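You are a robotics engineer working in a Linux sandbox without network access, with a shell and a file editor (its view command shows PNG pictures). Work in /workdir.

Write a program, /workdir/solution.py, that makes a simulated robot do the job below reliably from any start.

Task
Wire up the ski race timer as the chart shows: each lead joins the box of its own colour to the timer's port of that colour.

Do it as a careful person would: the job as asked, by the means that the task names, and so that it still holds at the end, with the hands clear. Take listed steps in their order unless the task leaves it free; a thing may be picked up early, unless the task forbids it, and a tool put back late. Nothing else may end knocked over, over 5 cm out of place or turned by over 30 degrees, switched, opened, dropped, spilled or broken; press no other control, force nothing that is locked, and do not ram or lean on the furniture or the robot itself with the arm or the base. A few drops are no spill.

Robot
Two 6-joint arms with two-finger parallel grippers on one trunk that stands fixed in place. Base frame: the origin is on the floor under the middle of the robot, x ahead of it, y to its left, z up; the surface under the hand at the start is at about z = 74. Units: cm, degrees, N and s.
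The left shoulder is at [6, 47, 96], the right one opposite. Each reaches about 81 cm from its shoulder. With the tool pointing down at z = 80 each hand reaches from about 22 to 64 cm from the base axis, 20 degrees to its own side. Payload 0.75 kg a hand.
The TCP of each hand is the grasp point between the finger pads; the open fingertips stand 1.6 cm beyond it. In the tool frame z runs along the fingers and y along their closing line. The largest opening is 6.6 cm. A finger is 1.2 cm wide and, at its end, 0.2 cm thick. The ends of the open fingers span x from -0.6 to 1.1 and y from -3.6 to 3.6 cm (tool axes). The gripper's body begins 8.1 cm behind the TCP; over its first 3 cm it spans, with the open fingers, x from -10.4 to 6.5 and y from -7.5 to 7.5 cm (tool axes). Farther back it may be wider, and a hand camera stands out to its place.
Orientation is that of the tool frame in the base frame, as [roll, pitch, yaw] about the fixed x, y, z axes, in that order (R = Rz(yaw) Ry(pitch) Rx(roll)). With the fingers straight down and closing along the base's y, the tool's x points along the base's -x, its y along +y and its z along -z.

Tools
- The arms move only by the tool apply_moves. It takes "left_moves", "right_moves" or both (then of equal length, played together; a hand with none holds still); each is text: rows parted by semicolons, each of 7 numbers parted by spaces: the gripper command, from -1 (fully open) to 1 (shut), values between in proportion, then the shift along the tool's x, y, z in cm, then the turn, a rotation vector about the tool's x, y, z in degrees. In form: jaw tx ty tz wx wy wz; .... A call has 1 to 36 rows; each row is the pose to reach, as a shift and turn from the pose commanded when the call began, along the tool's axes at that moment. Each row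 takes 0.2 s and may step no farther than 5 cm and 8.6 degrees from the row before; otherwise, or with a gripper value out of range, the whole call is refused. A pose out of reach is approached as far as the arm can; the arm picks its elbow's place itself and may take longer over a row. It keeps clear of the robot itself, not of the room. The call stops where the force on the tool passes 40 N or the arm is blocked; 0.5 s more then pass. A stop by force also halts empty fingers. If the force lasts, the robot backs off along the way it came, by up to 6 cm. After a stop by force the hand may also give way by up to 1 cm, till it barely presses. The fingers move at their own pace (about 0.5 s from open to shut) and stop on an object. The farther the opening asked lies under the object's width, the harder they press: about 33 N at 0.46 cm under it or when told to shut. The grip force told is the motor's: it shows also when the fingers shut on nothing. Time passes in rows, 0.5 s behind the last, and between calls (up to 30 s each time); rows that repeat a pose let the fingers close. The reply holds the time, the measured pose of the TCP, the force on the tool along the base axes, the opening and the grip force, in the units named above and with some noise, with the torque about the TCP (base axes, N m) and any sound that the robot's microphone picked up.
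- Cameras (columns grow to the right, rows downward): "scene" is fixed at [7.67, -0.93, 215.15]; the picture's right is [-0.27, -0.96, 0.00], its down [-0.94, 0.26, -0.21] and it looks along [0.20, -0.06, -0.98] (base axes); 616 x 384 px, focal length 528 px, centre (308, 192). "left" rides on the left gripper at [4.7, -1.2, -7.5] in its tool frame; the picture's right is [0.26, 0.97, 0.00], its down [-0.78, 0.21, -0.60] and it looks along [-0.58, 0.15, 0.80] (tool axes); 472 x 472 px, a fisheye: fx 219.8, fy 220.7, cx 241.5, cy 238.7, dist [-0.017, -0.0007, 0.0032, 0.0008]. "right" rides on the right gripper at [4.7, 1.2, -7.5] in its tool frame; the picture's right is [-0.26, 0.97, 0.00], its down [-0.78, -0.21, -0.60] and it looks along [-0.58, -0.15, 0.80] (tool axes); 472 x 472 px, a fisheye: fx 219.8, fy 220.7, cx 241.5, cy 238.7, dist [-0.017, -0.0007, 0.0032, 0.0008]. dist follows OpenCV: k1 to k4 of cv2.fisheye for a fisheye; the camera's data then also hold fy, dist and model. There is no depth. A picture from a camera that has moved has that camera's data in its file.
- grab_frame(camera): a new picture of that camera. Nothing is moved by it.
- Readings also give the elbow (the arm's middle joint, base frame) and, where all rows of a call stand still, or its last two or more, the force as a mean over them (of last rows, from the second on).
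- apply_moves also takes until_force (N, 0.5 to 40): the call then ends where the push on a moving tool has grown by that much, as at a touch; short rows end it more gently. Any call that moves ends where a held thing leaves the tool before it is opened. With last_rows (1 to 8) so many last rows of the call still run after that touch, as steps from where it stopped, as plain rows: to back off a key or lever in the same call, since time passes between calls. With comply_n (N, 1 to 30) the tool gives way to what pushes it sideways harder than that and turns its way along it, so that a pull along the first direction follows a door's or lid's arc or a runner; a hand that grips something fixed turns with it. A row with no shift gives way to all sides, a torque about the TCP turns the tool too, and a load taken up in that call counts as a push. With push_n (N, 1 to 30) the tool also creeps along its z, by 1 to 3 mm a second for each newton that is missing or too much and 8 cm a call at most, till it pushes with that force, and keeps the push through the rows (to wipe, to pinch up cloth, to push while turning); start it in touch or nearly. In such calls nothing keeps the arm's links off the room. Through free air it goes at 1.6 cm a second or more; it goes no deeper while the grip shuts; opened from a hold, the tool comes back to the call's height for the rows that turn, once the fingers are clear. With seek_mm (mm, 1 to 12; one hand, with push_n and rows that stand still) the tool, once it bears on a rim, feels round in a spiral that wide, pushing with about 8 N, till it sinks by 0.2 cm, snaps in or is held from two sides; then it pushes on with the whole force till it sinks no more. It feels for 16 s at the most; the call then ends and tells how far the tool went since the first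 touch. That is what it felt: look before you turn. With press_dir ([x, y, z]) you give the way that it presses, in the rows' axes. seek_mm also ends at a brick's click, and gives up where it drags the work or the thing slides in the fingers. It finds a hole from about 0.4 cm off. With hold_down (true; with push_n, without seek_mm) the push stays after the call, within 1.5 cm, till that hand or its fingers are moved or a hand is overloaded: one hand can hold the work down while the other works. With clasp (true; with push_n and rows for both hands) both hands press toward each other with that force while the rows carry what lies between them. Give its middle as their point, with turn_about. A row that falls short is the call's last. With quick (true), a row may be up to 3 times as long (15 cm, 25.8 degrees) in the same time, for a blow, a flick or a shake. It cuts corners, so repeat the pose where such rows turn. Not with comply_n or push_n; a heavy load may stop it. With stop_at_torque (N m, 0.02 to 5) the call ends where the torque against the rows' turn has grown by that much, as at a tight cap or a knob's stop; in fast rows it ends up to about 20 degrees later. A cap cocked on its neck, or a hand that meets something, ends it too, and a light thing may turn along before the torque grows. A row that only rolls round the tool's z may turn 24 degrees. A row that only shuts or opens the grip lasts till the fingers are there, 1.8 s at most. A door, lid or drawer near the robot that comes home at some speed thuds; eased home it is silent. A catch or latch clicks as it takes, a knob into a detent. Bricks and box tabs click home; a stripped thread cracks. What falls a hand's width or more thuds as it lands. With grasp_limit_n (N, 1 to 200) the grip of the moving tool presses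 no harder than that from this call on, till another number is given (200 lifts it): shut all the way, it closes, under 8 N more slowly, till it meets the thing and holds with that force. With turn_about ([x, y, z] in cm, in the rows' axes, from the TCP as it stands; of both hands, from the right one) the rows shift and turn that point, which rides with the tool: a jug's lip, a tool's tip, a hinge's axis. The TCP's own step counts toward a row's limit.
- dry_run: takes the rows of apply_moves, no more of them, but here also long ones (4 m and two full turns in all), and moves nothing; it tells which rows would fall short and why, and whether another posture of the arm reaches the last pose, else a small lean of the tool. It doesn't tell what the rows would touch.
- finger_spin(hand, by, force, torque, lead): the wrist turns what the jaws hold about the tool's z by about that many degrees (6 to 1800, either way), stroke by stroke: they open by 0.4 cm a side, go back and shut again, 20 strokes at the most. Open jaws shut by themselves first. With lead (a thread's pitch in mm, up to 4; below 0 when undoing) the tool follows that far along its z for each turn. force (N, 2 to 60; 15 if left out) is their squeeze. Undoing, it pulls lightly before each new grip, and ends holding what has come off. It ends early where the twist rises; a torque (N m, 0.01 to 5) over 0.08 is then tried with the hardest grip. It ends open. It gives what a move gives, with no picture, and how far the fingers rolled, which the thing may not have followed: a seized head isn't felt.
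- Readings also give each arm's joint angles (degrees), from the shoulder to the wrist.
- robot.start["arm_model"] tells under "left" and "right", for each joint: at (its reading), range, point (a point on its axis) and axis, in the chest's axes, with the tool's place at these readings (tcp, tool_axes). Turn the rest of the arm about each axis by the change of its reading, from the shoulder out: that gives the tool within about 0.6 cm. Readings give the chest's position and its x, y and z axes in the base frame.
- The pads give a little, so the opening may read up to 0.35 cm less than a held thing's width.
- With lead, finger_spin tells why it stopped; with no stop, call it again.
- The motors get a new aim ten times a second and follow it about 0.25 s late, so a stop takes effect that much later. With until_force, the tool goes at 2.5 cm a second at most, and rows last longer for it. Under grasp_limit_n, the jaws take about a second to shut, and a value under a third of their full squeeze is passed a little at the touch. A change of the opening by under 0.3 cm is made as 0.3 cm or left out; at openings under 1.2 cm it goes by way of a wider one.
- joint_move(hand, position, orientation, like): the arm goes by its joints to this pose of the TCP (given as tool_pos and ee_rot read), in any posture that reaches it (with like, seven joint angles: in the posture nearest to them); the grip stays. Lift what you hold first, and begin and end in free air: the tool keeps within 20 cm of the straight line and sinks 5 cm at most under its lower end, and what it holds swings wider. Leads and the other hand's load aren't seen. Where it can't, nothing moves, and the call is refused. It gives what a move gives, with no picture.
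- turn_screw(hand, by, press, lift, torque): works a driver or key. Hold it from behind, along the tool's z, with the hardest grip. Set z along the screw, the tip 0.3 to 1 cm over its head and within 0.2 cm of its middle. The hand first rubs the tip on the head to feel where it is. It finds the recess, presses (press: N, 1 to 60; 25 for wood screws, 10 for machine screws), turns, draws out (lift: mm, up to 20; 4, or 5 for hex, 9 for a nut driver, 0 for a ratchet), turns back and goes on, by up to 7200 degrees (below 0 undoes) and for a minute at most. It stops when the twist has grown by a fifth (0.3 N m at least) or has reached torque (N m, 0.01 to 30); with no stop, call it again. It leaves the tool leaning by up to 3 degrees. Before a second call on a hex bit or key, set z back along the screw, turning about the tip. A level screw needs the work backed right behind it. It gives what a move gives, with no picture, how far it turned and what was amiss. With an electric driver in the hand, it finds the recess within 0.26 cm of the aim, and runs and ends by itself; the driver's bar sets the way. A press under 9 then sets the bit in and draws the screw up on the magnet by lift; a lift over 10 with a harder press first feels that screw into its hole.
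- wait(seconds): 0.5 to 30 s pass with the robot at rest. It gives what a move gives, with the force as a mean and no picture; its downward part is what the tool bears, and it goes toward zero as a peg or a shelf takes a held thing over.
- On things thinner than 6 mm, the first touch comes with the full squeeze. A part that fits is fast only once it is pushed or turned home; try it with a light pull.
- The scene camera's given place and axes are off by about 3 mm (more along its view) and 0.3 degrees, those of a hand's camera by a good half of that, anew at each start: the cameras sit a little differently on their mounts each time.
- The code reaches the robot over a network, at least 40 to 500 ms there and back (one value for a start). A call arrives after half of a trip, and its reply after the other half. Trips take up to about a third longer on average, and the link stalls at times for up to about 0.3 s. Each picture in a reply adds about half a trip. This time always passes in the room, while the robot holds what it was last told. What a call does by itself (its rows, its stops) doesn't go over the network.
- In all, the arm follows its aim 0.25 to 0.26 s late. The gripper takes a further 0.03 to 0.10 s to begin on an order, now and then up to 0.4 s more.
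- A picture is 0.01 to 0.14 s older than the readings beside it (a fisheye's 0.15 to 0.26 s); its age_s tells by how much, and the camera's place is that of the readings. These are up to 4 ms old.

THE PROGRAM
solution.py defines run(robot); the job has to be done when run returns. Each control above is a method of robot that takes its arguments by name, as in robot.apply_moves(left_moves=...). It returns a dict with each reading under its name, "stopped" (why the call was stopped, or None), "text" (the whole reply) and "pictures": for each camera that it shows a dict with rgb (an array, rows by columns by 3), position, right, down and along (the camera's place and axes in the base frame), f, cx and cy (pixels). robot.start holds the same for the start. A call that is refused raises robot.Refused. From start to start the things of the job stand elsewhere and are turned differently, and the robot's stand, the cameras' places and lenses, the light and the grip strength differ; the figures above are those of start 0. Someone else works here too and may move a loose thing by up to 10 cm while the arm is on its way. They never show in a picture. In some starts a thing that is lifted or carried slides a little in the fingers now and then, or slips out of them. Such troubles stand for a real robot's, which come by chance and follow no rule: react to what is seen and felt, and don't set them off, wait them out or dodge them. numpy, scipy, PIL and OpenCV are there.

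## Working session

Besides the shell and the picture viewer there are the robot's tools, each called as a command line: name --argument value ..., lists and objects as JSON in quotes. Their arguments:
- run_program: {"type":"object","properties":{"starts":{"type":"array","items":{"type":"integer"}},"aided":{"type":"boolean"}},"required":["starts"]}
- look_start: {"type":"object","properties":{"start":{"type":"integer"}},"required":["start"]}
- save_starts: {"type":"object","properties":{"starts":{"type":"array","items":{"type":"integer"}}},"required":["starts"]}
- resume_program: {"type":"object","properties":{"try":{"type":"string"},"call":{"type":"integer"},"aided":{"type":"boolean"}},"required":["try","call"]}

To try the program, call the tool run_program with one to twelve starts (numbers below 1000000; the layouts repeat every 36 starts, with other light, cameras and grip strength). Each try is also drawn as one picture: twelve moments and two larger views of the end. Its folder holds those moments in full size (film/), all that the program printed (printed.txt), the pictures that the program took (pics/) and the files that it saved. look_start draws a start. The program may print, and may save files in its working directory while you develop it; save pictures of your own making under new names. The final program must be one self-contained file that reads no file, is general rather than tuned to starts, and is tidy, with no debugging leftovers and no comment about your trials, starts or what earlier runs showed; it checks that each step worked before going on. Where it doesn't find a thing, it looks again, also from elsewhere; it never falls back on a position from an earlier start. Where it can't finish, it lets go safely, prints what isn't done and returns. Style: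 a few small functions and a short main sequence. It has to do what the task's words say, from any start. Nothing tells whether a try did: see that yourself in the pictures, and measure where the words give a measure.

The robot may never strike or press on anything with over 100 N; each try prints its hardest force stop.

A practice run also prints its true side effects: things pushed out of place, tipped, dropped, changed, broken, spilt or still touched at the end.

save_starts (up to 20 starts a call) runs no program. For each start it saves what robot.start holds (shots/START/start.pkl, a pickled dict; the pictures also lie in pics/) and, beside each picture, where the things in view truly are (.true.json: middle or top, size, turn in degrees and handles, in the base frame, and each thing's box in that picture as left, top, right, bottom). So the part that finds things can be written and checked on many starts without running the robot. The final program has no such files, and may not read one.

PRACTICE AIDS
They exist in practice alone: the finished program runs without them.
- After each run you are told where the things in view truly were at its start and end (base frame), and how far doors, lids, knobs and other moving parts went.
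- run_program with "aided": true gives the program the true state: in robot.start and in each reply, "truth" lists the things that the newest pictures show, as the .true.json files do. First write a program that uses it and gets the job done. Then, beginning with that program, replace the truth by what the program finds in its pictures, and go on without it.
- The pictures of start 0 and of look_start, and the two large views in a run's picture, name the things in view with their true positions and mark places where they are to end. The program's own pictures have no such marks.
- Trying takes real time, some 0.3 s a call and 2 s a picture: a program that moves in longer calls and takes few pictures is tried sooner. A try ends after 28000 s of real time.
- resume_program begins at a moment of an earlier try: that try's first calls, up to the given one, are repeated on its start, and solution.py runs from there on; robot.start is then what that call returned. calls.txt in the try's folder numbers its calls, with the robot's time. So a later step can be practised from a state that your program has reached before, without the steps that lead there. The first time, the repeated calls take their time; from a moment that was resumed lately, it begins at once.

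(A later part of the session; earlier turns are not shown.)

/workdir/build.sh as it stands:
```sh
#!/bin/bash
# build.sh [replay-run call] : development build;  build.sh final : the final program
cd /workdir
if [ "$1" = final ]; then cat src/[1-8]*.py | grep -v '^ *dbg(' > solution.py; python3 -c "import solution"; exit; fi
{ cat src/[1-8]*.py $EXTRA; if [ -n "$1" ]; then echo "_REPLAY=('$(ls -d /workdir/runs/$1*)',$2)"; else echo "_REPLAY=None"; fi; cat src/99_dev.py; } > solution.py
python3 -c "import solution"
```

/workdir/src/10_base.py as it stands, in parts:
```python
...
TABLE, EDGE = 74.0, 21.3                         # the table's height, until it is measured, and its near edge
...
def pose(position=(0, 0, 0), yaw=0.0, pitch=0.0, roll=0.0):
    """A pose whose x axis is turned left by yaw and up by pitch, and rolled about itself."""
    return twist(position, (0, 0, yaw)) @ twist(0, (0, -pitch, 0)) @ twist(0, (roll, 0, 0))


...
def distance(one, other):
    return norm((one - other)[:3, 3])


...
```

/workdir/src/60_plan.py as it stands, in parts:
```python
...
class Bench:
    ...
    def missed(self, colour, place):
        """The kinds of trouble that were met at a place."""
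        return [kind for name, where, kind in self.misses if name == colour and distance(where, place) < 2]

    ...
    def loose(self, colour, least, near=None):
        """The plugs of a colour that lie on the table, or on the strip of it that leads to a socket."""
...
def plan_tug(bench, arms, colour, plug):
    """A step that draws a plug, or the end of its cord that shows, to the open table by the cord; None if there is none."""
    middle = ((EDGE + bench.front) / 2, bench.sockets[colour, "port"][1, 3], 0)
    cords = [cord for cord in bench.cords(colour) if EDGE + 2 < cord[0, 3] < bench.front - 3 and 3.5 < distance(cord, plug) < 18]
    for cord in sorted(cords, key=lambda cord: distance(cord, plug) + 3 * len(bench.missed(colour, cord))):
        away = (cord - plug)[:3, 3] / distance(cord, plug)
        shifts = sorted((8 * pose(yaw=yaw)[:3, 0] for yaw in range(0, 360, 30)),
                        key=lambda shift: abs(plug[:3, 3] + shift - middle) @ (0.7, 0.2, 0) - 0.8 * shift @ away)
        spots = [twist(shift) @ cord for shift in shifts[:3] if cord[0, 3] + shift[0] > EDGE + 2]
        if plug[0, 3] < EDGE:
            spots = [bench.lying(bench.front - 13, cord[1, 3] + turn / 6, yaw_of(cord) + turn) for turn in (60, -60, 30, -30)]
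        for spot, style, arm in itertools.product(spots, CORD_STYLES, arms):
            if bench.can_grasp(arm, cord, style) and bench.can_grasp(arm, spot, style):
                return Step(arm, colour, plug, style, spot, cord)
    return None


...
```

```bash
cd /workdir; cat src/70_act.py
```

```text
# ---------------------------------------------------------------- handling plugs

LOOKOUTS = ((15, 101), (9, 98), (22, 104))       # y and z from which the left hand looks at the table
SWEEP = np.array([0, 8, 16, 8, 0, -8, -16, -8, 0, 0])  # rolls of the wrist that sweep a pin's tip 1 cm to each side
WIGGLE = [(6, 8)] * 2 + [(6, -8)] * 2 + [(-6, 8)] * 2 + [(-6, -8)] * 2 + [(0, 0)]  # N to the left and up in a push


def park(arm):
    """Take the hand, open, to its place at the side."""
    arm.opening = OPEN
    if arm.astray:
        arm.jump(station(arm, *PARK))
    else:
        arm.move(station(arm, *PARK))


def look_around(arms, bench, attempt):
    """Map the table anew with both hands; a deep table takes two pictures from each."""
    views = []
    for arm in arms:
        for x in np.linspace(bench.front - 9, 38, 1 + (bench.front > 50.5)):
            arm.move(station(arm, x, *LOOKOUTS[attempt % len(LOOKOUTS)], 0, 0, 0))
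            views.append(arm.look())
        park(arm)
    bench.table = bench.map(views, (EDGE - 3, bench.front + 2), (-55, 55))


def holds(arm):
    return arm.opening == 0 and 1.1 < arm.width() < 1.6


def check_held(arm):
    if not holds(arm):
        raise Absent(f"the {arm.hand} hand holds no plug")


def look_down(arm, bench, place, style):
    """Bring the hand over a place on the table, and return its view with a map made from it."""
    arm.move(raised(grasp(place, style), 13), raised(grasp(place, style), 7))
    view = arm.look()
    return view, bench.map_round(view, place)


def look_closely(arm, bench, colour, plug, style):
    """A lying plug's exact pose as seen from over it, and a map of the table round it."""
    for _ in range(3):
        (view, near), expected = look_down(arm, bench, plug, style), plug
        score, plug = max(find_plugs(*near, colour), key=lambda found: min(found[0], 0.7) - 0.04 * distance(found[1], expected))
        plug, fit = fit_plug(view, plug @ pose(yaw=style[2]), colour, np.array([0.3, 0.2, 0.1, 4, 2]))
        dbg("  close look", ncall(arm.robot), round(score, 2), round(fit, 2), expected[:3, 3], plug[:3, 3], round(yaw_of(expected)), round(yaw_of(plug)), "pitch", np.degrees(plug[2, 0]).round(1))
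        plug = bench.lying(*plug[:2, 3], yaw_of(plug) + style[2])
        if score < 0.35 or fit < 0.25:
            break
        if not bench.can_grasp(arm, plug, style, spare=0):
            raise Trouble(f"the {colour} plug cannot be grasped as it lies")
        if distance(plug, expected) < 2 and abs(yaw_of(inv(expected) @ plug)) < 25:
            return plug, near
        arm.move(raised(arm.pose(), 6))
    raise Absent(f"the {colour} plug is not where it was seen")


def close_on(arm, tool, down):
    """Come down round what lies on the table, aiming this far below it, and shut the fingers."""
    arm.grip(AJAR)
    for height in (3.5, 2.4, 1.7, 1.6, 1.5):
        arm.move(raised(tool, height))
        miss = (inv(raised(tool, height)) @ arm.pose())[:3, 3]
        dbg("   descend", height, miss)
        if height < 2 and abs(miss[1]) < 0.25 and norm(miss) < 0.45:
            break
    arm.move(raised(tool, -down), step=1, learn=False)
    dbg("   down", (inv(tool) @ arm.pose())[:3, 3], arm.reply[arm.hand + "_contact_force"])
    arm.relax()
    dbg("   relaxed", (inv(tool) @ arm.pose())[:3, 3], arm.reply[arm.hand + "_contact_force"])
    arm.grip(0)
    dbg("   width", arm.width(), ncall(arm.robot))


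def pick(arm, bench, plug, style, near, wary):
    """Grasp a plug, draw its pin out from under any cord, and lift it; if wary, not with a cord in the fingers."""
    dbg("   beside", round(beside(*near, plug, -1.2, 1.2), 2), round(beside(*near, plug, 1.2, HALF + PIN), 2), wary)
    if wary and beside(*near, plug, -1.2, 1.2) > 0.4:
        raise Covered("a cord lies across the plug")
    close_on(arm, grasp(plug, style), 0.15)
    check_held(arm)
    if wary and arm.width() > 2 * RADIUS - 0.03:
        raise Covered("a cord is caught with the plug")
    back, way = plug @ pose((-PIN - 1, 0, 0)), [raised(grasp(plug, style), 7)]
    if beside(*near, plug, 1.2, HALF + PIN) > 0.4 and bench.can_grasp(arm, back, style, spare=1):
        dbg("   backing out")
        way = [raised(grasp(plug, style), 0.8), raised(grasp(back, style), 1.2), raised(grasp(back, style), 7)]
    try:
        arm.move(*way, step=1.2, learn=False)
    except Trouble as trouble:
        raise Covered("the plug is held down") from trouble
    check_held(arm)


def tug(arm, bench, colour, plug, style, spot, cord):
    """Take a lead by its cord and drag that to a spot; a plug that hangs over the table's edge is hoisted first."""
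    seen = [inv(cord) @ found for found in find_cords(*look_down(arm, bench, cord, style)[1], colour)]
    seen = [found[:3, 3] for found in seen if abs(found[0, 0]) > 0.8 and norm(found[:3, 3]) < 2.5]
    if not seen:
        raise Absent(f"the {colour} cord is not where it was seen")
    tool, end = grasp(cord @ twist(min(seen, key=norm)), style), grasp(spot, style)
    dbg("  tug", ncall(arm.robot), cord[:2, 3], min(seen, key=norm))
    close_on(arm, tool, 0.4)
    way = [raised(tool, 2), raised(end, 2.5), raised(end, 0.7)]
    if plug[0, 3] < EDGE:
        room = bench.front - tool[0, 3]
        way.insert(1, twist((max(room - 12, 0), 0, room - 2)) @ tool)
    arm.move(*way, step=1.2, learn=False)
    bench.laid.append((colour, twist((spot - cord)[:3, 3]) @ plug))


def carry(arm, bench, target):
    """Take a held plug to a pose, in a lane that keeps clear of the boxes and of the robot's stand."""
    ends = [arm.pose(), target.copy()]
    if distance(ends[0], target) < 7 and norm(turn_of(inv(target) @ ends[0])) < 25:
        ends = []
    for end in ends:
        end[0, 3], end[2, 3] = np.clip(end[0, 3], 30, bench.front - 11), bench.height + 9.5
    arm.move(*[end for end in ends if arm.posture(end) is not None], target, step=2.4)
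    check_held(arm)


def lay_down(arm, bench, tool):
    carry(arm, bench, raised(tool, 4))
    arm.move(raised(tool, 1.2))
    arm.move(raised(tool, 0.1), step=1, learn=False)
    arm.grip(AJAR)
    arm.move(raised(tool, 13))


def tip_in(arm, socket, held):
    """Where the pin's tip is: how deep in the socket, how far to its left and above it."""
    return apply(inv(socket) @ arm.pose() @ held, (HALF + PIN, 0, 0))


def measure(arm, bench, socket, colour):
    """Bring the plug before the socket; find the socket's pose and the plug's pose in the hand in one picture."""
    carry(arm, bench, offered(socket, HELD, *STAND_OFF))
    view = arm.look()
    plug, fit = fit_plug(view, arm.pose() @ HELD, colour, np.array([0.5, 0.15, 0.25, 1.5, 7]))
    held, seen = inv(arm.pose()) @ plug, fit_socket([view], socket, depth=False)
    slid = inv(HELD) @ held
    dbg("  measure", ncall(arm.robot), round(fit, 2), "held", slid[:3, 3], turn_of(slid), "socket", (inv(socket) @ seen)[:3, 3], "q", arm.angles())
    if fit < 0.25 or not -0.65 < slid[0, 3] < 1.1 or abs(slid[2, 3]) > 0.6 or norm(turn_of(slid)) > 13:
        raise Trouble("the plug lies badly in the hand")
    return seen, held


def find_hole(arm, socket, held, spread):
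    """Set the tip on the socket a little above its hole, then sweep it from side to side and down till it is in."""
    for depth, up in ((-3.5, 1.2), (-2.2, 0.6), (-1.4, 0.25), (-0.9, 0.1), (-0.5, 0)):
        arm.move(offered(socket, held, depth, 0, spread + up))
        dbg("   near", depth, tip_in(arm, socket, held))
    dbg("   trail", ncall(arm.robot), arm.trail[0], arm.trail[1])
    for depth in (-0.15, 0.2, 0.5):
        arm.move(offered(socket, held, depth, 0, spread), learn=False)
        dbg("   touch", depth, tip_in(arm, socket, held), arm.reply[arm.hand + "_contact_force"])
        if tip_in(arm, socket, held)[0] < depth - 0.2:
            break
    for up in np.arange(spread, -2.5 * spread, -0.07):
        check_held(arm)
        target = offered(socket, held, tip_in(arm, socket, held)[0], 0, up)
        arm.press(target, socket, [(4, 0, 0)] * len(SWEEP), spread * SWEEP)
        dbg("   sweep", ncall(arm.robot), round(up, 2), tip_in(arm, socket, held), arm.reply[arm.hand + "_contact_force"])
        if tip_in(arm, socket, held)[0] > 0.65:
            return True
    arm.move(offered(socket, held, -1.5), offered(socket, held, -3, 0, 1), step=1, learn=False)
    return False


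def push_home(arm, socket, held):
    """Push harder and harder with a wiggle, let go and draw back; tell whether the plug has snapped in."""
    force, snaps, depth = 8, arm.snaps, tip_in(arm, socket, held)[0]
    while force <= 40 and arm.snaps == snaps and holds(arm) and depth < PIN + 0.6:
        arm.press(offered(socket, held, depth), socket, [(min(force, 30), *side) for side in WIGGLE])
        before, depth = depth, tip_in(arm, socket, held)[0]
        dbg("   push", ncall(arm.robot), force, tip_in(arm, socket, held), turn_of(inv(socket) @ arm.pose() @ held), arm.reply[arm.hand + "_contact_force"], arm.width(), arm.reply.get("heard"))
        force += 4 if depth < before + 0.5 else 1
    let_go(arm)
    return arm.snaps > snaps


def let_go(arm):
    arm.relax()
    arm.grip(AJAR)
    arm.move(arm.pose() @ twist((0, 0, -6)), step=2)
    arm.grip(OPEN)


def pull_out(arm, socket, held):
    """Pull at a plug, harder and harder; tell whether it has come out."""
    for force in range(8, 29, 4):
        arm.press(offered(socket, held, tip_in(arm, socket, held)[0]), socket, [(-force, *side) for side in WIGGLE])
        dbg("   pull", ncall(arm.robot), force, tip_in(arm, socket, held), arm.reply.get("heard"))
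        check_held(arm)
        if tip_in(arm, socket, held)[0] < 1.8:
            arm.move(offered(socket, held, -1), offered(socket, held, -3, 0, 1), step=1, learn=False)
            return True
    let_go(arm)
    return False


def seated(arm, socket, colour):
    """The pose of the plug that sits in a socket below the hand, and its depth."""
    plug, fit = fit_plug(arm.look(), socket @ pose((-HALF - 0.5, 0, 0)), colour, np.array([1, 0.1, 0.1, 1, 1]))
    depth = (inv(socket) @ plug)[0, 3] + HALF + PIN
    dbg("  seated", ncall(arm.robot), round(fit, 2), round(depth, 2), (inv(socket) @ plug)[:3, 3], turn_of(inv(socket) @ plug))
    return (plug, depth) if fit > 0.25 and depth < PIN + 0.8 else (None, 0)


def secure(arm, bench, key, socket, snapped):
    """Tell whether a socket's plug is home. One that is not is grasped anew and pushed, and at last pulled out."""
    for action in (push_home, push_home, pull_out, push_home):
        bench.filled.pop(key, None)
        plug, depth = seated(arm, socket, key[0])
        if plug is None:
            raise Trouble(f"there is no plug in the {key[0]} {key[1]}")
        bench.filled[key] = snapped and depth > PIN - 0.45
        if bench.filled[key]:
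            return True
        tool, arm.opening = offered(socket, HELD, depth), AJAR
        for back in (3.5, 2.4, 1.2, 0):
            arm.move(tool @ twist((0, 0, -back)), step=1, learn=back > 2)
        held = inv(arm.pose()) @ plug
        arm.grip(0)
        moved = action(arm, socket, held)
        if action is pull_out and moved:
            del bench.filled[key]
            return False
        snapped = snapped or moved
    bench.filled[key] = True
    return True


def plug_in(arm, bench, key):
    for spread in (0.15, 0.25, 0.35):
        socket, held = measure(arm, bench, rolled(arm, bench.sockets[key]), key[0])
        if find_hole(arm, socket, held, spread) and secure(arm, bench, key, socket, push_home(arm, socket, held)):
            return
    raise Trouble(f"the plug does not go into the {key[0]} {key[1]}")


def withdraw(arm, bench):
    """Let go of whatever is between the fingers, and go up and away."""
    with contextlib.suppress(Trouble):
        if arm.opening == 0:
            arm.grip(AJAR)
        height = arm.pose()[2, 3] - bench.height
        if height < 12:
            back = arm.pose() @ twist((0, 0, -5 if height > 3 else 0))
            arm.move(back, raised(back, 15 - (back[2, 3] - bench.height)), learn=False)
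    with contextlib.suppress(Trouble):
        park(arm)
```

```bash
cd /workdir; python3 - <<'E'
import re
p='src/60_plan.py'; s=open(p).read()
old=s[s.index("    middle = ((EDGE + bench.front) / 2"):s.index("        away = (cord - plug)")]
new='''    middle, tail = ((EDGE + bench.front) / 2, bench.sockets[colour, "port"][1, 3], 0), plug @ pose((-5, 0, 0))
    cords = [cord for cord in bench.cords(colour) if EDGE + 2 < cord[0, 3] < bench.front - 3
             and (inv(plug) @ cord)[0, 3] < -3.2 and distance(cord, tail) < 13]
    for other in bench.loose(colour, 0.45):
        cords = [cord for cord in cords if distance(cord, other) > 2.5]
    for cord in sorted(cords, key=lambda cord: distance(cord, tail) + 3 * len(bench.missed(colour, cord))):
'''
s=s.replace(old,new); open(p,'w').write(s)
E
./build.sh; cat w11.py; time python3 w11.py 2>&1 | tail -40
```

```text
from off import *
for run in ('026_start6','026_start8'):
    arms,views,lg=load(run)
    bench=Bench(find_sockets(views[:20]))
    print({k[0][0]+k[1][0]: s[:3, 3].round(2).tolist() for k, s in bench.sockets.items()}, yaw_of(bench.row))
    bench.table=bench.map(views[20:22],(EDGE-3,bench.front+2),(-55,55))
    show=lambda s: None if s is None else (s.arm.hand, s.colour, s.plug[:2, 3].round(1).tolist(), s.style, None if s.spot is None else (s.spot[:2, 3].round(1).tolist(), round(yaw_of(s.spot))), None if s.cord is None else s.cord[:2,3])
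    print(show(plan(bench,arms,('green','port'))))
    for c in COLOURS:
        print(c,[show(plan_tug(bench,arms,c,p)) for p in bench.loose(c,.3)[:1]+bench.strays(c)])
    import re
    for l in open(rundir(run)+'/dbg.txt'):
        if 'close look' in l:
            n=int(l.split()[2]);v=[v for v in views if v.n==n][0];x=re.findall(r'\[([^\]]*)\]',l)[1].split();p=bench.lying(float(x[0]),float(x[1]),float(l.split()[-3]))
            near=bench.map_round(v,p);print(n,beside(*near,p,-1.2,1.2),beside(*near,p,1.2,4.5))
{'gp': [48.28, 12.8, 78.96], 'gb': [48.17, 41.03, 79.12], 'rp': [48.23, 7.57, 78.98], 'rb': [48.29, -15.96, 78.94], 'yp': [48.25, 2.4, 78.97], 'yb': [48.33, 26.53, 78.92], 'bp': [48.23, -2.75, 79.01], 'bb': [48.42, -32.0, 78.8]} 0.11597808462541169
('right', 'green', [35.3, -10.0], (30, 0, 0), ([32.3, 12.0], 105), None)
green [('right', 'green', [35.3, -10.0], (10, 0, 0), ([36.7, -22.2], 110), array([ 36.7, -14.2])), ('right', 'green', [48.2, -35.2], (30, 0, 180), ([33.0, -21.6], 110), array([ 39.9, -25.6]))]
red [('left', 'red', [42.3, 3.6], (-10, 0, 180), ([33.2, 14.0], 70), array([40.1, 10. ])), None, ('left', 'red', [48.2, 11.0], (-10, 0, 180), ([32.1, 10.0], 70), array([40.1, 10. ])), ('left', 'red', [48.2, 12.6], (-10, 0, 180), ([33.2, 6.0], 70), array([40.1, 10. ])), None]
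yellow [('right', 'yellow', [25.1, 1.2], (10, 0, 0), ([35.6, -8.4], 80), array([28.7, -4.4])), ('right', 'yellow', [20.3, -26.6], (10, 0, 180), ([35.2, -7.2], 140), array([ 26.5, -17.2]))]
blue [('left', 'blue', [24.3, 19.8], (30, 0, 180), ([32.6, 27.8], 70), array([25.7, 23.8]))]
128 0.0 1.0
150 0.0053473287 0.0
{'gp': [49.02, 7.62, 78.2], 'gb': [49.2, 35.86, 78.24], 'rp': [48.99, 2.39, 78.12], 'rb': [48.84, -21.28, 78.07], 'yp': [48.93, -2.83, 78.14], 'yb': [49.24, 21.38, 78.12], 'bp': [48.9, -8.03, 78.12], 'bb': [48.7, -37.37, 78.12]} -0.40332886633275983
('right', 'green', [38.1, -5.8], (10, 0, 0), ([36.3, -6.0], 105), None)
green [('right', 'green', [38.1, -5.8], (30, 0, 180), ([41.1, -18.4], 110), array([ 41.1, -10.4])), None]
red [('left', 'red', [43.9, 18.6], (30, 0, 180), ([33.8, 29.6], 120), array([40.7, 25.6]))]
yellow [('right', 'yellow', [24.7, -2.0], (10, 0, 0), ([34.6, -12.0], 70), array([27.7, -8. ]))]
blue [('left', 'blue', [30.1, 9.2], (10, 0, 0), ([34.9, 20.9], 80), array([30.9, 14. ]))]
128 0.047287494 0.0516353
149 0.035150558 0.04096529
173 0.08136182 0.08322562
294 0.6053197 0.6355949
real	1m31.065s
user	1m30.445s
sys	0m0.592s
```

run_program --starts '[18,19,20,21,22,23,24,25,26,27,28,29]' --aided true

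```text
start 18: the program ran to its end; ended at 1960 s after 913 calls; force stops 1, the hardest at 40 N; side effects: none; picture: runs/029_start18/film.png
truly, at the start (base frame, cm): green lead middle [44.7, -33.9, 74.3]; green jack plug middle [40.5, -18.3, 74.7], turned 21.0 degrees; green jack plug middle [45.1, -16.6, 74.7], turned 21.0 degrees; red lead middle [43.4, 18.5, 74.3]; red jack plug middle [37.4, 3.4, 74.7], turned 154.0 degrees; red jack plug middle [41.7, 1.3, 74.7], turned -26.0 degrees; yellow lead middle [24.5, -26.8, 74.3]; yellow jack plug middle [25.6, -9.8, 74.7], turned 168.0 degrees; yellow jack plug middle [30.3, -10.8, 74.7], turned 168.0 degrees; blue lead middle [27.7, 23.8, 74.3]; blue jack plug middle [26.0, 6.8, 74.7], turned 2.0 degrees; blue jack plug middle [30.8, 7.0, 74.7], turned 2.0 degrees; wiring chart middle [74.3, 1.3, 87.3], turned -83.0 degrees
truly, at the end (base frame, cm): green lead middle [35.7, 21.5, 75.9]; green jack plug middle [48.4, 7.8, 78.5], turned 89.0 degrees; green jack plug middle [48.5, 36.0, 78.5], turned -89.0 degrees; red lead middle [33.2, -11.0, 75.4]; red jack plug middle [48.5, -21.0, 78.5], turned -91.0 degrees; red jack plug middle [48.4, 2.6, 78.5], turned 91.0 degrees; yellow lead middle [34.9, 9.0, 75.8]; yellow jack plug middle [48.5, -2.6, 78.5], turned 89.0 degrees; yellow jack plug middle [48.5, 21.5, 78.5], turned 91.0 degrees; blue lead middle [35.7, -22.5, 76.2]; blue jack plug middle [48.4, -7.8, 78.5], turned 90.0 degrees; blue jack plug middle [48.4, -37.0, 78.5], turned -87.0 degrees
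All four leads are plugged in.

start 19: the program ran to its end; ended at 2205 s after 1107 calls; force stops 2, the hardest at 53 N; side effects: none; picture: runs/029_start19/film.png
truly, at the start (base frame, cm): green lead middle [37.4, -40.2, 74.3]; green jack plug middle [42.8, -24.1, 74.7], turned -26.0 degrees; green jack plug middle [47.1, -26.2, 74.7], turned -26.0 degrees; red lead middle [49.2, 5.6, 74.3]; red jack plug middle [42.8, -9.2, 74.7], turned 152.0 degrees; red jack plug middle [47.1, -11.5, 74.7], turned -28.0 degrees; yellow lead middle [28.7, -27.4, 74.2]; yellow jack plug middle [30.1, -10.4, 74.7], turned -14.0 degrees; yellow jack plug middle [34.8, -11.5, 74.7], turned -14.0 degrees; blue lead middle [37.3, 23.2, 74.3]; blue jack plug middle [34.3, 6.5, 74.7], turned -2.0 degrees; blue jack plug middle [39.1, 6.3, 74.7], turned -2.0 degrees
truly, at the end (base frame, cm): green lead middle [45.9, 3.9, 78.1]; green jack plug middle [53.5, -2.2, 78.5], turned -89.0 degrees; green jack plug middle [53.5, 26.0, 78.5], turned 90.0 degrees; red lead middle [38.1, -18.7, 75.7]; red jack plug middle [53.5, -31.0, 78.5], turned 91.0 degrees; red jack plug middle [53.5, -7.4, 78.5], turned 92.0 degrees; yellow lead middle [43.2, -3.2, 76.7]; yellow jack plug middle [53.5, -12.6, 78.5], turned -89.0 degrees; yellow jack plug middle [53.5, 11.5, 78.5], turned -89.0 degrees; blue lead middle [48.6, -27.9, 78.6]; blue jack plug middle [53.4, -17.8, 78.5], turned -90.0 degrees; blue jack plug middle [53.5, -47.0, 78.5], turned -90.0 degrees
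All four leads are plugged in.

start 20: the program ran to its end; ended at 2918 s after 1270 calls; force stops 5, the hardest at 40 N; side effects: timer yellow lead a on the floor; timer yellow lead b on the floor; picture: runs/029_start20/film.png
truly, at the start (base frame, cm): green lead middle [41.5, -33.1, 74.3]; green jack plug middle [42.8, -16.1, 74.7], turned -13.0 degrees; green jack plug middle [47.6, -17.2, 74.7], turned -13.0 degrees; red lead middle [50.0, 27.2, 74.3]; red jack plug middle [45.9, 10.7, 74.7], turned 174.0 degrees; red jack plug middle [50.7, 10.2, 74.7], turned -6.0 degrees; yellow lead middle [27.0, -36.1, 73.4]; yellow jack plug middle [28.8, -19.2, 74.7], turned -18.0 degrees; yellow jack plug middle [33.5, -20.7, 74.7], turned -18.0 degrees; blue lead middle [41.3, 14.8, 74.3]; blue jack plug middle [43.3, 1.4, 74.7], turned -23.0 degrees; blue jack plug middle [47.7, -0.5, 74.7], turned -23.0 degrees
truly, at the end (base frame, cm): green lead middle [41.3, 16.5, 76.1]; green jack plug middle [53.5, 31.0, 78.5], turned -89.0 degrees; green jack plug middle [53.4, 2.8, 78.5], turned 73.0 degrees; red lead middle [45.9, -7.0, 76.7]; red jack plug middle [53.4, -2.4, 78.5], turned 97.0 degrees; red jack plug middle [53.5, -26.0, 78.5], turned -91.0 degrees; yellow lead middle [23.3, -30.8, 0.3]; yellow jack plug middle [-0.2, -33.7, 0.8], turned 98.0 degrees; blue lead middle [49.5, -28.9, 76.1]; blue jack plug middle [53.4, -42.0, 78.5], turned 88.0 degrees; blue jack plug middle [53.5, -12.8, 78.5], turned 90.0 degrees
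Not plugged in: yellow port, yellow box

start 21: the program ran to its end; ended at 2501 s after 1319 calls; force stops 12, the hardest at 40 N; side effects: timer yellow lead a on the floor; timer yellow lead b is still touched; picture: runs/029_start21/film.png
truly, at the start (base frame, cm): green lead middle [41.1, -24.7, 74.4]; green jack plug middle [43.6, -8.0, 74.7], turned -17.0 degrees; green jack plug middle [48.3, -9.1, 74.7], turned -17.0 degrees; red lead middle [37.4, 25.3, 74.5]; red jack plug middle [40.1, 8.6, 74.7], turned -168.0 degrees; red jack plug middle [44.7, 10.0, 74.7], turned -166.0 degrees; yellow lead middle [33.4, -32.5, 74.3]; yellow jack plug middle [33.9, -14.9, 74.7], turned 171.0 degrees; yellow jack plug middle [38.3, -16.8, 74.7], turned 170.0 degrees; blue lead middle [35.1, 29.2, 74.3]; blue jack plug middle [30.9, 12.7, 74.7], turned 174.0 degrees; blue jack plug middle [35.7, 12.3, 74.7], turned 1.0 degrees
truly, at the end (base frame, cm): green lead middle [44.0, 10.0, 76.6]; green jack plug middle [53.5, 2.8, 78.5], turned -86.0 degrees; green jack plug middle [53.5, 31.0, 78.5], turned -89.0 degrees; red lead middle [50.6, -14.6, 77.0]; red jack plug middle [53.5, -2.4, 78.5], turned 94.0 degrees; red jack plug middle [53.4, -26.0, 78.5], turned 90.0 degrees; yellow lead middle [32.6, 4.1, 1.6]; yellow jack plug middle [27.2, -3.5, 0.8], turned 95.0 degrees; yellow jack plug middle [16.4, -1.5, 8.9], turned -130.0 degrees; blue lead middle [46.1, -20.0, 77.5]; blue jack plug middle [53.5, -12.8, 78.5], turned -90.0 degrees; blue jack plug middle [53.5, -42.0, 78.5], turned -91.0 degrees
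Not plugged in: green port, yellow port, yellow box

start 22: the program ran to its end; ended at 1811 s after 748 calls; force stops 2, the hardest at 40 N; side effects: timer blue lead a on the floor; timer blue lead b is still touched; picture: runs/029_start22/film.png
truly, at the start (base frame, cm): green lead middle [42.5, -19.2, 74.3]; green jack plug middle [39.4, -3.2, 74.7], turned 14.0 degrees; green jack plug middle [44.1, -2.0, 74.7], turned 14.0 degrees; red lead middle [44.9, 27.5, 74.3]; red jack plug middle [38.1, 13.4, 74.7], turned 144.0 degrees; red jack plug middle [42.1, 10.5, 74.7], turned -36.0 degrees; yellow lead middle [32.3, -36.8, 74.3]; yellow jack plug middle [28.8, -20.1, 74.7], turned -176.0 degrees; yellow jack plug middle [33.6, -19.8, 74.7], turned -176.0 degrees; blue lead middle [31.4, 15.5, 74.3]; blue jack plug middle [28.6, -1.3, 74.7], turned -2.0 degrees; blue jack plug middle [33.4, -1.4, 74.7], turned -2.0 degrees
truly, at the end (base frame, cm): green lead middle [38.2, 22.2, 75.8]; green jack plug middle [48.4, 7.8, 78.5], turned 89.0 degrees; green jack plug middle [48.4, 36.0, 78.5], turned -90.0 degrees; red lead middle [33.2, -9.8, 75.4]; red jack plug middle [48.5, -21.0, 78.5], turned -90.0 degrees; red jack plug middle [48.4, 2.6, 78.5], turned -91.0 degrees; yellow lead middle [34.9, 9.6, 75.8]; yellow jack plug middle [48.5, -2.6, 78.5], turned 89.0 degrees; yellow jack plug middle [48.5, 21.5, 78.5], turned 90.0 degrees; blue jack plug middle [5.0, -13.1, 15.6], turned 133.0 degrees
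Not plugged in: blue port, blue box

start 23: the program ran to its end; ended at 1924 s after 896 calls; force stops 4, the hardest at 46 N; side effects: none; picture: runs/029_start23/film.png
truly, at the start (base frame, cm): green lead middle [38.6, -25.5, 74.3]; green jack plug middle [35.5, -8.8, 74.7], turned 2.0 degrees; green jack plug middle [40.3, -8.6, 74.7], turned 2.0 degrees; red lead middle [39.4, 32.4, 74.3]; red jack plug middle [38.9, 15.4, 74.7], turned 5.0 degrees; red jack plug middle [43.5, 15.8, 74.7], turned 6.0 degrees; yellow lead middle [32.3, -16.6, 74.3]; yellow jack plug middle [30.5, -1.8, 74.7], turned -154.0 degrees; yellow jack plug middle [34.8, 0.3, 74.7], turned -154.0 degrees; blue lead middle [32.7, 30.6, 74.3]; blue jack plug middle [26.4, 14.8, 74.7], turned -14.0 degrees; blue jack plug middle [31.1, 13.6, 74.7], turned -14.0 degrees
truly, at the end (base frame, cm): green lead middle [41.2, 14.6, 77.3]; green jack plug middle [48.5, 7.8, 78.5], turned 88.0 degrees; green jack plug middle [48.5, 36.0, 78.5], turned -88.0 degrees; red lead middle [40.8, -8.5, 77.5]; red jack plug middle [48.5, 2.6, 78.5], turned -91.0 degrees; red jack plug middle [48.5, -21.0, 78.5], turned 91.0 degrees; yellow lead middle [41.2, 3.5, 78.2]; yellow jack plug middle [48.5, -2.6, 78.5], turned 89.0 degrees; yellow jack plug middle [48.5, 21.5, 78.5], turned 90.0 degrees; blue lead middle [40.7, -19.9, 77.7]; blue jack plug middle [48.5, -7.8, 78.5], turned -90.0 degrees; blue jack plug middle [48.5, -37.0, 78.5], turned -90.0 degrees
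All four leads are plugged in.

start 24: the program ran to its end; ended at 2039 s after 982 calls; force stops 8, the hardest at 40 N; side effects: none; picture: runs/029_start24/film.png
truly, at the start (base frame, cm): green lead middle [48.9, -42.8, 74.3]; green jack plug middle [44.4, -27.2, 74.7], turned 21.0 degrees; green jack plug middle [49.0, -25.4, 74.7], turned 21.0 degrees; red lead middle [44.6, 15.7, 74.4]; red jack plug middle [44.4, -1.2, 74.7], turned -169.0 degrees; red jack plug middle [49.2, -0.7, 74.8], turned 4.0 degrees; yellow lead middle [36.8, -33.2, 74.3]; yellow jack plug middle [38.2, -16.2, 74.7], turned 167.0 degrees; yellow jack plug middle [42.8, -17.2, 74.7], turned 167.0 degrees; blue lead middle [44.6, 9.7, 74.3]; blue jack plug middle [32.3, -2.3, 74.7], turned 141.0 degrees; blue jack plug middle [36.2, -5.1, 74.7], turned 144.0 degrees
truly, at the end (base frame, cm): green lead middle [43.7, 6.0, 76.9]; green jack plug middle [53.4, -2.2, 78.5], turned -89.0 degrees; green jack plug middle [53.5, 26.0, 78.5], turned -88.0 degrees; red lead middle [42.5, -15.6, 76.8]; red jack plug middle [53.4, -31.0, 78.5], turned 91.0 degrees; red jack plug middle [53.4, -7.4, 78.5], turned 91.0 degrees; yellow lead middle [43.4, -7.4, 78.5]; yellow jack plug middle [53.5, -12.6, 78.5], turned -89.0 degrees; yellow jack plug middle [53.5, 11.5, 78.5], turned 90.0 degrees; blue lead middle [43.7, -26.3, 78.3]; blue jack plug middle [53.5, -17.8, 78.5], turned -91.0 degrees; blue jack plug middle [53.5, -47.0, 78.5], turned -75.0 degrees
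All four leads are plugged in.

start 25: the program ran to its end; ended at 1490 s after 724 calls; force stops 0; side effects: none; picture: runs/029_start25/film.png
truly, at the start (base frame, cm): green lead middle [42.7, -21.8, 74.3]; green jack plug middle [46.4, -5.2, 74.7], turned -21.0 degrees; green jack plug middle [51.0, -6.9, 74.7], turned -21.0 degrees; red lead middle [41.6, 35.9, 74.3]; red jack plug middle [42.3, 18.9, 74.7], turned -169.0 degrees; red jack plug middle [47.1, 19.8, 74.7], turned 11.0 degrees; yellow lead middle [27.6, -19.5, 73.7]; yellow jack plug middle [31.6, -3.0, 74.7], turned -24.0 degrees; yellow jack plug middle [36.0, -4.9, 74.7], turned -24.0 degrees; blue lead middle [27.0, 22.2, 73.0]; blue jack plug middle [33.1, 6.5, 74.7], turned -147.0 degrees; blue jack plug middle [37.2, 9.1, 74.7], turned -147.0 degrees
truly, at the end (base frame, cm): green lead middle [41.1, 32.0, 75.7]; green jack plug middle [53.5, 17.8, 78.5], turned 89.0 degrees; green jack plug middle [53.5, 46.0, 78.5], turned 90.0 degrees; red lead middle [39.8, 1.4, 75.5]; red jack plug middle [53.5, 12.6, 78.5], turned -91.0 degrees; red jack plug middle [53.5, -11.0, 78.5], turned -91.0 degrees; yellow lead middle [39.6, 19.5, 75.7]; yellow jack plug middle [53.5, 7.4, 78.5], turned -89.0 degrees; yellow jack plug middle [53.5, 31.5, 78.5], turned 90.0 degrees; blue lead middle [41.2, -12.3, 75.9]; blue jack plug middle [53.5, 2.2, 78.5], turned -91.0 degrees; blue jack plug middle [53.5, -27.0, 78.5], turned 88.0 degrees
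All four leads are plugged in.

start 26: the program ran to its end; ended at 2228 s after 931 calls; force stops 6, the hardest at 40 N; side effects: none; picture: runs/029_start26/film.png
truly, at the start (base frame, cm): green lead middle [46.6, -24.9, 74.3]; green jack plug middle [42.9, -8.3, 74.7], turned 4.0 degrees; green jack plug middle [47.8, -7.9, 74.7], turned 4.0 degrees; red lead middle [34.7, 20.9, 74.4]; red jack plug middle [41.2, 6.0, 74.7], turned -143.0 degrees; red jack plug middle [45.9, 7.4, 74.7], turned -149.0 degrees; yellow lead middle [41.6, -38.9, 74.3]; yellow jack plug middle [38.4, -22.1, 74.7], turned -177.0 degrees; yellow jack plug middle [43.1, -21.9, 74.7], turned -179.0 degrees; blue lead middle [34.1, 27.4, 74.3]; blue jack plug middle [28.8, 11.3, 74.7], turned -1.0 degrees; blue jack plug middle [33.8, 10.6, 74.8], turned -167.0 degrees
truly, at the end (base frame, cm): green lead middle [40.5, 16.5, 75.8]; green jack plug middle [53.4, 2.8, 78.5], turned 89.0 degrees; green jack plug middle [53.5, 31.0, 78.5], turned -89.0 degrees; red lead middle [41.7, -11.2, 76.0]; red jack plug middle [53.5, -2.4, 78.5], turned 104.0 degrees; red jack plug middle [53.5, -26.0, 78.5], turned -92.0 degrees; yellow lead middle [41.5, 2.1, 76.1]; yellow jack plug middle [53.5, -7.6, 78.5], turned -89.0 degrees; yellow jack plug middle [53.5, 16.5, 78.5], turned -91.0 degrees; blue lead middle [41.0, -27.3, 75.8]; blue jack plug middle [53.5, -12.8, 78.5], turned 91.0 degrees; blue jack plug middle [53.5, -42.0, 78.5], turned 89.0 degrees
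All four leads are plugged in.

start 27: the program ran to its end; ended at 2047 s after 871 calls; force stops 15, the hardest at 40 N; side effects: none; picture: runs/029_start27/film.png
truly, at the start (base frame, cm): green lead middle [32.8, -27.7, 74.3]; green jack plug middle [31.5, -10.6, 74.7], turned -3.0 degrees; green jack plug middle [36.5, -11.1, 74.7], turned -180.0 degrees; red lead middle [38.6, 33.5, 74.3]; red jack plug middle [35.7, 16.7, 74.7], turned 178.0 degrees; red jack plug middle [40.6, 16.6, 74.7], turned -1.0 degrees; yellow lead middle [37.6, -16.5, 74.3]; yellow jack plug middle [33.9, -0.4, 74.7], turned 177.0 degrees; yellow jack plug middle [38.5, 0.8, 74.7], turned -175.0 degrees; blue lead middle [26.0, 26.3, 74.3]; blue jack plug middle [24.4, 9.3, 74.7], turned 3.0 degrees; blue jack plug middle [29.2, 9.6, 74.7], turned 3.0 degrees
truly, at the end (base frame, cm): green lead middle [30.8, 26.8, 75.7]; green jack plug middle [43.5, 12.8, 78.5], turned -89.0 degrees; green jack plug middle [43.5, 41.0, 78.5], turned 89.0 degrees; red lead middle [30.5, -6.3, 75.9]; red jack plug middle [43.5, 7.6, 78.5], turned 91.0 degrees; red jack plug middle [43.4, -16.0, 78.5], turned 91.0 degrees; yellow lead middle [38.6, 19.2, 78.1]; yellow jack plug middle [43.5, 26.5, 78.5], turned -88.0 degrees; yellow jack plug middle [43.5, 2.4, 78.5], turned 90.0 degrees; blue lead middle [29.6, -16.0, 76.5]; blue jack plug middle [43.5, -2.8, 78.5], turned -91.0 degrees; blue jack plug middle [43.5, -32.0, 78.5], turned 91.0 degrees
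All four leads are plugged in.

start 28: the program ran to its end; ended at 1612 s after 738 calls; force stops 2, the hardest at 40 N; side effects: none; picture: runs/029_start28/film.png
truly, at the start (base frame, cm): green lead middle [36.5, -24.7, 74.3]; green jack plug middle [38.7, -7.8, 74.7], turned -16.0 degrees; green jack plug middle [43.3, -9.1, 74.7], turned -16.0 degrees; red lead middle [40.1, 27.7, 74.4]; red jack plug middle [38.8, 9.6, 74.7], turned 0.0 degrees; red jack plug middle [42.9, 12.4, 74.7], turned -8.0 degrees; yellow lead middle [26.6, -17.7, 74.3]; yellow jack plug middle [25.5, -0.7, 74.7], turned 175.0 degrees; yellow jack plug middle [30.3, -1.1, 74.7], turned 175.0 degrees; blue lead middle [33.6, 29.6, 74.3]; blue jack plug middle [27.2, 13.8, 74.7], turned -16.0 degrees; blue jack plug middle [31.8, 12.7, 74.7], turned -10.0 degrees
truly, at the end (base frame, cm): green lead middle [34.9, 21.7, 76.1]; green jack plug middle [48.5, 7.8, 78.5], turned 88.0 degrees; green jack plug middle [48.5, 36.0, 78.5], turned 90.0 degrees; red lead middle [36.8, -5.4, 76.2]; red jack plug middle [48.5, 2.6, 78.5], turned 91.0 degrees; red jack plug middle [48.5, -21.0, 78.5], turned -91.0 degrees; yellow lead middle [36.0, 7.7, 76.0]; yellow jack plug middle [48.5, -2.6, 78.5], turned -89.0 degrees; yellow jack plug middle [48.5, 21.5, 78.5], turned -89.0 degrees; blue lead middle [35.8, -22.3, 76.0]; blue jack plug middle [48.5, -7.8, 78.5], turned 90.0 degrees; blue jack plug middle [48.4, -37.0, 78.5], turned 88.0 degrees
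All four leads are plugged in.

start 29: the program ran to its end; ended at 2908 s after 1408 calls; force stops 23, the hardest at 56 N; side effects: none; picture: runs/029_start29/film.png
truly, at the start (base frame, cm): green lead middle [33.3, -28.1, 74.3]; green jack plug middle [30.9, -11.2, 74.7], turned 0.0 degrees; green jack plug middle [35.7, -11.2, 74.7], turned 0.0 degrees; red lead middle [41.4, 37.1, 74.6]; red jack plug middle [35.5, 23.2, 74.7], turned -38.0 degrees; red jack plug middle [39.2, 20.2, 74.7], turned -39.0 degrees; yellow lead middle [26.4, -11.9, 74.3]; yellow jack plug middle [31.0, 4.5, 74.7], turned 156.0 degrees; yellow jack plug middle [35.4, 2.6, 74.7], turned 156.0 degrees; blue lead middle [34.3, 37.8, 74.3]; blue jack plug middle [22.9, 25.1, 74.7], turned -34.0 degrees; blue jack plug middle [26.9, 22.4, 74.7], turned -34.0 degrees
truly, at the end (base frame, cm): green lead middle [32.4, 22.3, 76.6]; green jack plug middle [43.5, 12.8, 78.5], turned -89.0 degrees; green jack plug middle [43.5, 41.0, 78.5], turned 90.0 degrees; red lead middle [36.1, -0.8, 76.5]; red jack plug middle [43.5, 7.6, 78.5], turned -90.0 degrees; red jack plug middle [43.5, -16.0, 78.5], turned 91.0 degrees; yellow lead middle [32.9, 11.3, 76.4]; yellow jack plug middle [43.2, 2.4, 78.5], turned -108.0 degrees; yellow jack plug middle [43.4, 26.5, 78.5], turned 89.0 degrees; blue lead middle [21.4, -27.4, 69.0]; blue jack plug middle [43.1, -32.0, 78.5], turned -90.0 degrees
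Not plugged in: blue port
```

```bash
cd /workdir; mkdir -p old/src6; cp src/* old/src6/; cat rep.sh maps.py off.py; for s in 18 19 20 21 22 23 24 25 26 27 28 29; do echo "== $s: $(grep -c TROUBLE runs/029_start$s/dbg.txt) troubles, $(grep -c TUG runs/029_start$s/dbg.txt) tugs"; done; du -sh runs; df -h . | tail -1
```

```text
#!/bin/bash
grep '^##\|TROUBLE\|plan\|measure\|seated\|real time\|Trace\|Error\|snap\|^cal\|REFUSED\|stopped\|tug' runs/$1*/dbg.txt | sed 's/np.float64//g; s/array//g; s/  */ /g; s/apply_moves stopped: stopped in//; s/the force on the tool passed its limit at/FORCE/; s/(the readings are from after the stop)//; s/; the commanded.*//; s/ q \[.*//; s/\(^##.*), (.*), \)(.*), (.*)\]/\1]/' | cut -c1-${2:-120}
from off import *
import re
arms,views,lg=load(sys.argv[1])
lines=[l for l in open(rundir(sys.argv[1])+'/dbg.txt') if l.startswith('##')]
items=[(int(re.search(r'\) (\d+) ',l).group(1)),re.sub(r"[(),']",'',l[3:l.index(')')])) for l in lines]
lo,hi=int(sys.argv[2]),int(sys.argv[3]);items=items[lo:hi]
def rgbmap(vs,xs=(16,58),ys=(-52,52),z=75.0,cell=0.17):
    pts=grid(np.arange(*xs,cell),np.arange(*ys,cell),z);tot=0;ws=1e-60
    for v in vs:
        ray=v.pose[:3,3]-pts;w=v.sample(v.arm.unhidden,pts)*np.maximum(ray[...,2],0)/norm(ray,axis=-1)**4
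        w=(w*1e4)**8
        tot=tot+v.sample(v.rgb,pts)*w[...,None];ws=ws+w*1.0+1e-60
    return (tot/ws[...,None])[::-1,::-1]
ims=[]
for n,t in items:
    vs=[v for v in views if v.n<=n][-2:]
    im=rgbmap(vs).astype(np.uint8).copy();cv2.putText(im,f'{n} {t}',(3,240),0,.6,(255,255,255),2);ims.append(im)
tile(ims,3)
"""offline helper: load a run's log and rebuild arms and views"""
import pickle,sys,glob,time,os
exec(''.join(open(f).read() for f in sorted(glob.glob('/workdir/src/[1-8]*.py'))),globals())
np.set_printoptions(precision=2, suppress=True, linewidth=200)
def dbg(*a): print(*a)
class Fake:
    def __init__(s,st): s.start=st
def rundir(run): return glob.glob(f'/workdir/runs/{run}*')[0]
_d=open('/workdir/src/99_dev.py').read();import pickle as _pk,os as _os;exec(_d[_d.index('def _pack'):])
def rawlog(run):
    d=rundir(run);return pickle.load(open(d+'/log.pkl','rb')) if os.path.exists(d+'/log.pkl') else _load(d)
def load(run,ncal=20,cal=True):
    d=rundir(run);st,lg=rawlog(run)
    rob=Fake(st);arms=[Arm(rob,'left'),Arm(rob,'right')];views=[]
    for n,(nm,kw,r) in enumerate(lg):
        if not isinstance(r,dict): continue
        if nm=='grab_frame':
            if kw['camera']=='scene': continue
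            a=arms[kw['camera']=='right'];v=View(a,r['pictures'][a.hand]);v.n=n+1;v.reply=a.reply;views.append(v)
        else:
            for a in arms: a.reply=r
    for a in arms:
        vs=iter([v for v in views[:ncal] if v.arm is a]);a.move=lambda *x,**k:None;a.look=lambda:next(vs);survey(a,0);del a.move,a.look
    if cal:
        f=d+'/err.pkl'
        if os.path.exists(f):
            for a,e in zip(arms,pickle.load(open(f,'rb'))): a.error=e
        else:
            print(calibrate(arms,views[:ncal])); pickle.dump([a.error for a in arms],open(f,'wb'))
        for v in views: v.pose=v.corrected(v.arm.error)
    return arms,views,lg
def tile(ims,cols,out='/workdir/v/a.png',sc=1):
    ims=[cv2.resize(i,None,fx=sc,fy=sc,interpolation=cv2.INTER_CUBIC) if sc!=1 else i for i in ims]
    ims=[np.dstack([i]*3) if i.ndim==2 else i for i in ims]
    H=max(i.shape[0] for i in ims);W=max(i.shape[1] for i in ims)
    ims=[np.pad(i,((0,H-i.shape[0]+2),(0,W-i.shape[1]+2),(0,0))) for i in ims]
    while len(ims)%cols: ims.append(ims[0]*0)
    cv2.imwrite(out,np.clip(np.vstack([np.hstack(ims[i:i+cols]) for i in range(0,len(ims),cols)]),0,255).astype(np.uint8)[...,::-1])
def draw(v,curves,sc=4,r=60,text=None):
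    px=np.concatenate([v.pixels(c).reshape(-1,2) for c in curves]);c=np.clip(np.round((px.min(0)+px.max(0))/2).astype(int),0,470)
    im=cv2.resize(np.pad((255*(v.rgb/255.)**.6).astype(np.uint8),((r,r),(r,r),(0,0)))[c[1]:c[1]+2*r,c[0]:c[0]+2*r],None,fx=sc,fy=sc,interpolation=cv2.INTER_CUBIC)
    for p in px: cv2.circle(im,tuple(np.round((p-c+r+.5)*sc-.5).astype(int).tolist()),1,(0,255,255),-1)
    im=im[::-1,::-1].copy()
    cv2.putText(im,str(text if text is not None else getattr(v,'n','')),(3,14),0,.5,(255,255,255),1)
    return im
def scatter(xy,xr,yr,size=(900,700),col=None,gridstep=None,rad=1):
    im=np.full((size[1],size[0],3),255,np.uint8)
    f=lambda p:(int((p[0]-xr[0])/(xr[1]-xr[0])*size[0]),int((yr[1]-p[1])/(yr[1]-yr[0])*size[1]))
    gx,gy=gridstep or (5,5)
    for x in np.arange(np.ceil(min(xr)/gx)*gx,max(xr),gx): cv2.line(im,f((x,yr[0])),f((x,yr[1])),(220,220,220));cv2.putText(im,f'{x:.3g}',(f((x,0))[0],size[1]-5),0,.4,0)
    for y in np.arange(np.ceil(min(yr)/gy)*gy,max(yr),gy): cv2.line(im,f((xr[0],y)),f((xr[1],y)),(220,220,220));cv2.putText(im,f'{y:.3g}',(2,f((0,y))[1]),0,.4,0)
    for k,p in enumerate(xy):
        if np.isfinite(p).all() and abs(np.array(p)).max()<1e4: cv2.circle(im,f(p),rad,(200,0,0) if col is None else col[k],-1)
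    return im
== 18: 6 troubles, 6 tugs
== 19: 12 troubles, 8 tugs
== 20: 50 troubles, 8 tugs
== 21: 45 troubles, 4 tugs
== 22: 44 troubles, 1 tugs
== 23: 9 troubles, 11 tugs
== 24: 8 troubles, 7 tugs
== 25: 1 troubles, 1 tugs
== 26: 5 troubles, 3 tugs
== 27: 6 troubles, 6 tugs
== 28: 5 troubles, 8 tugs
== 29: 26 troubles, 27 tugs
1.8G	runs
/dev/vda        252G  3.4G   78G   5% /
```

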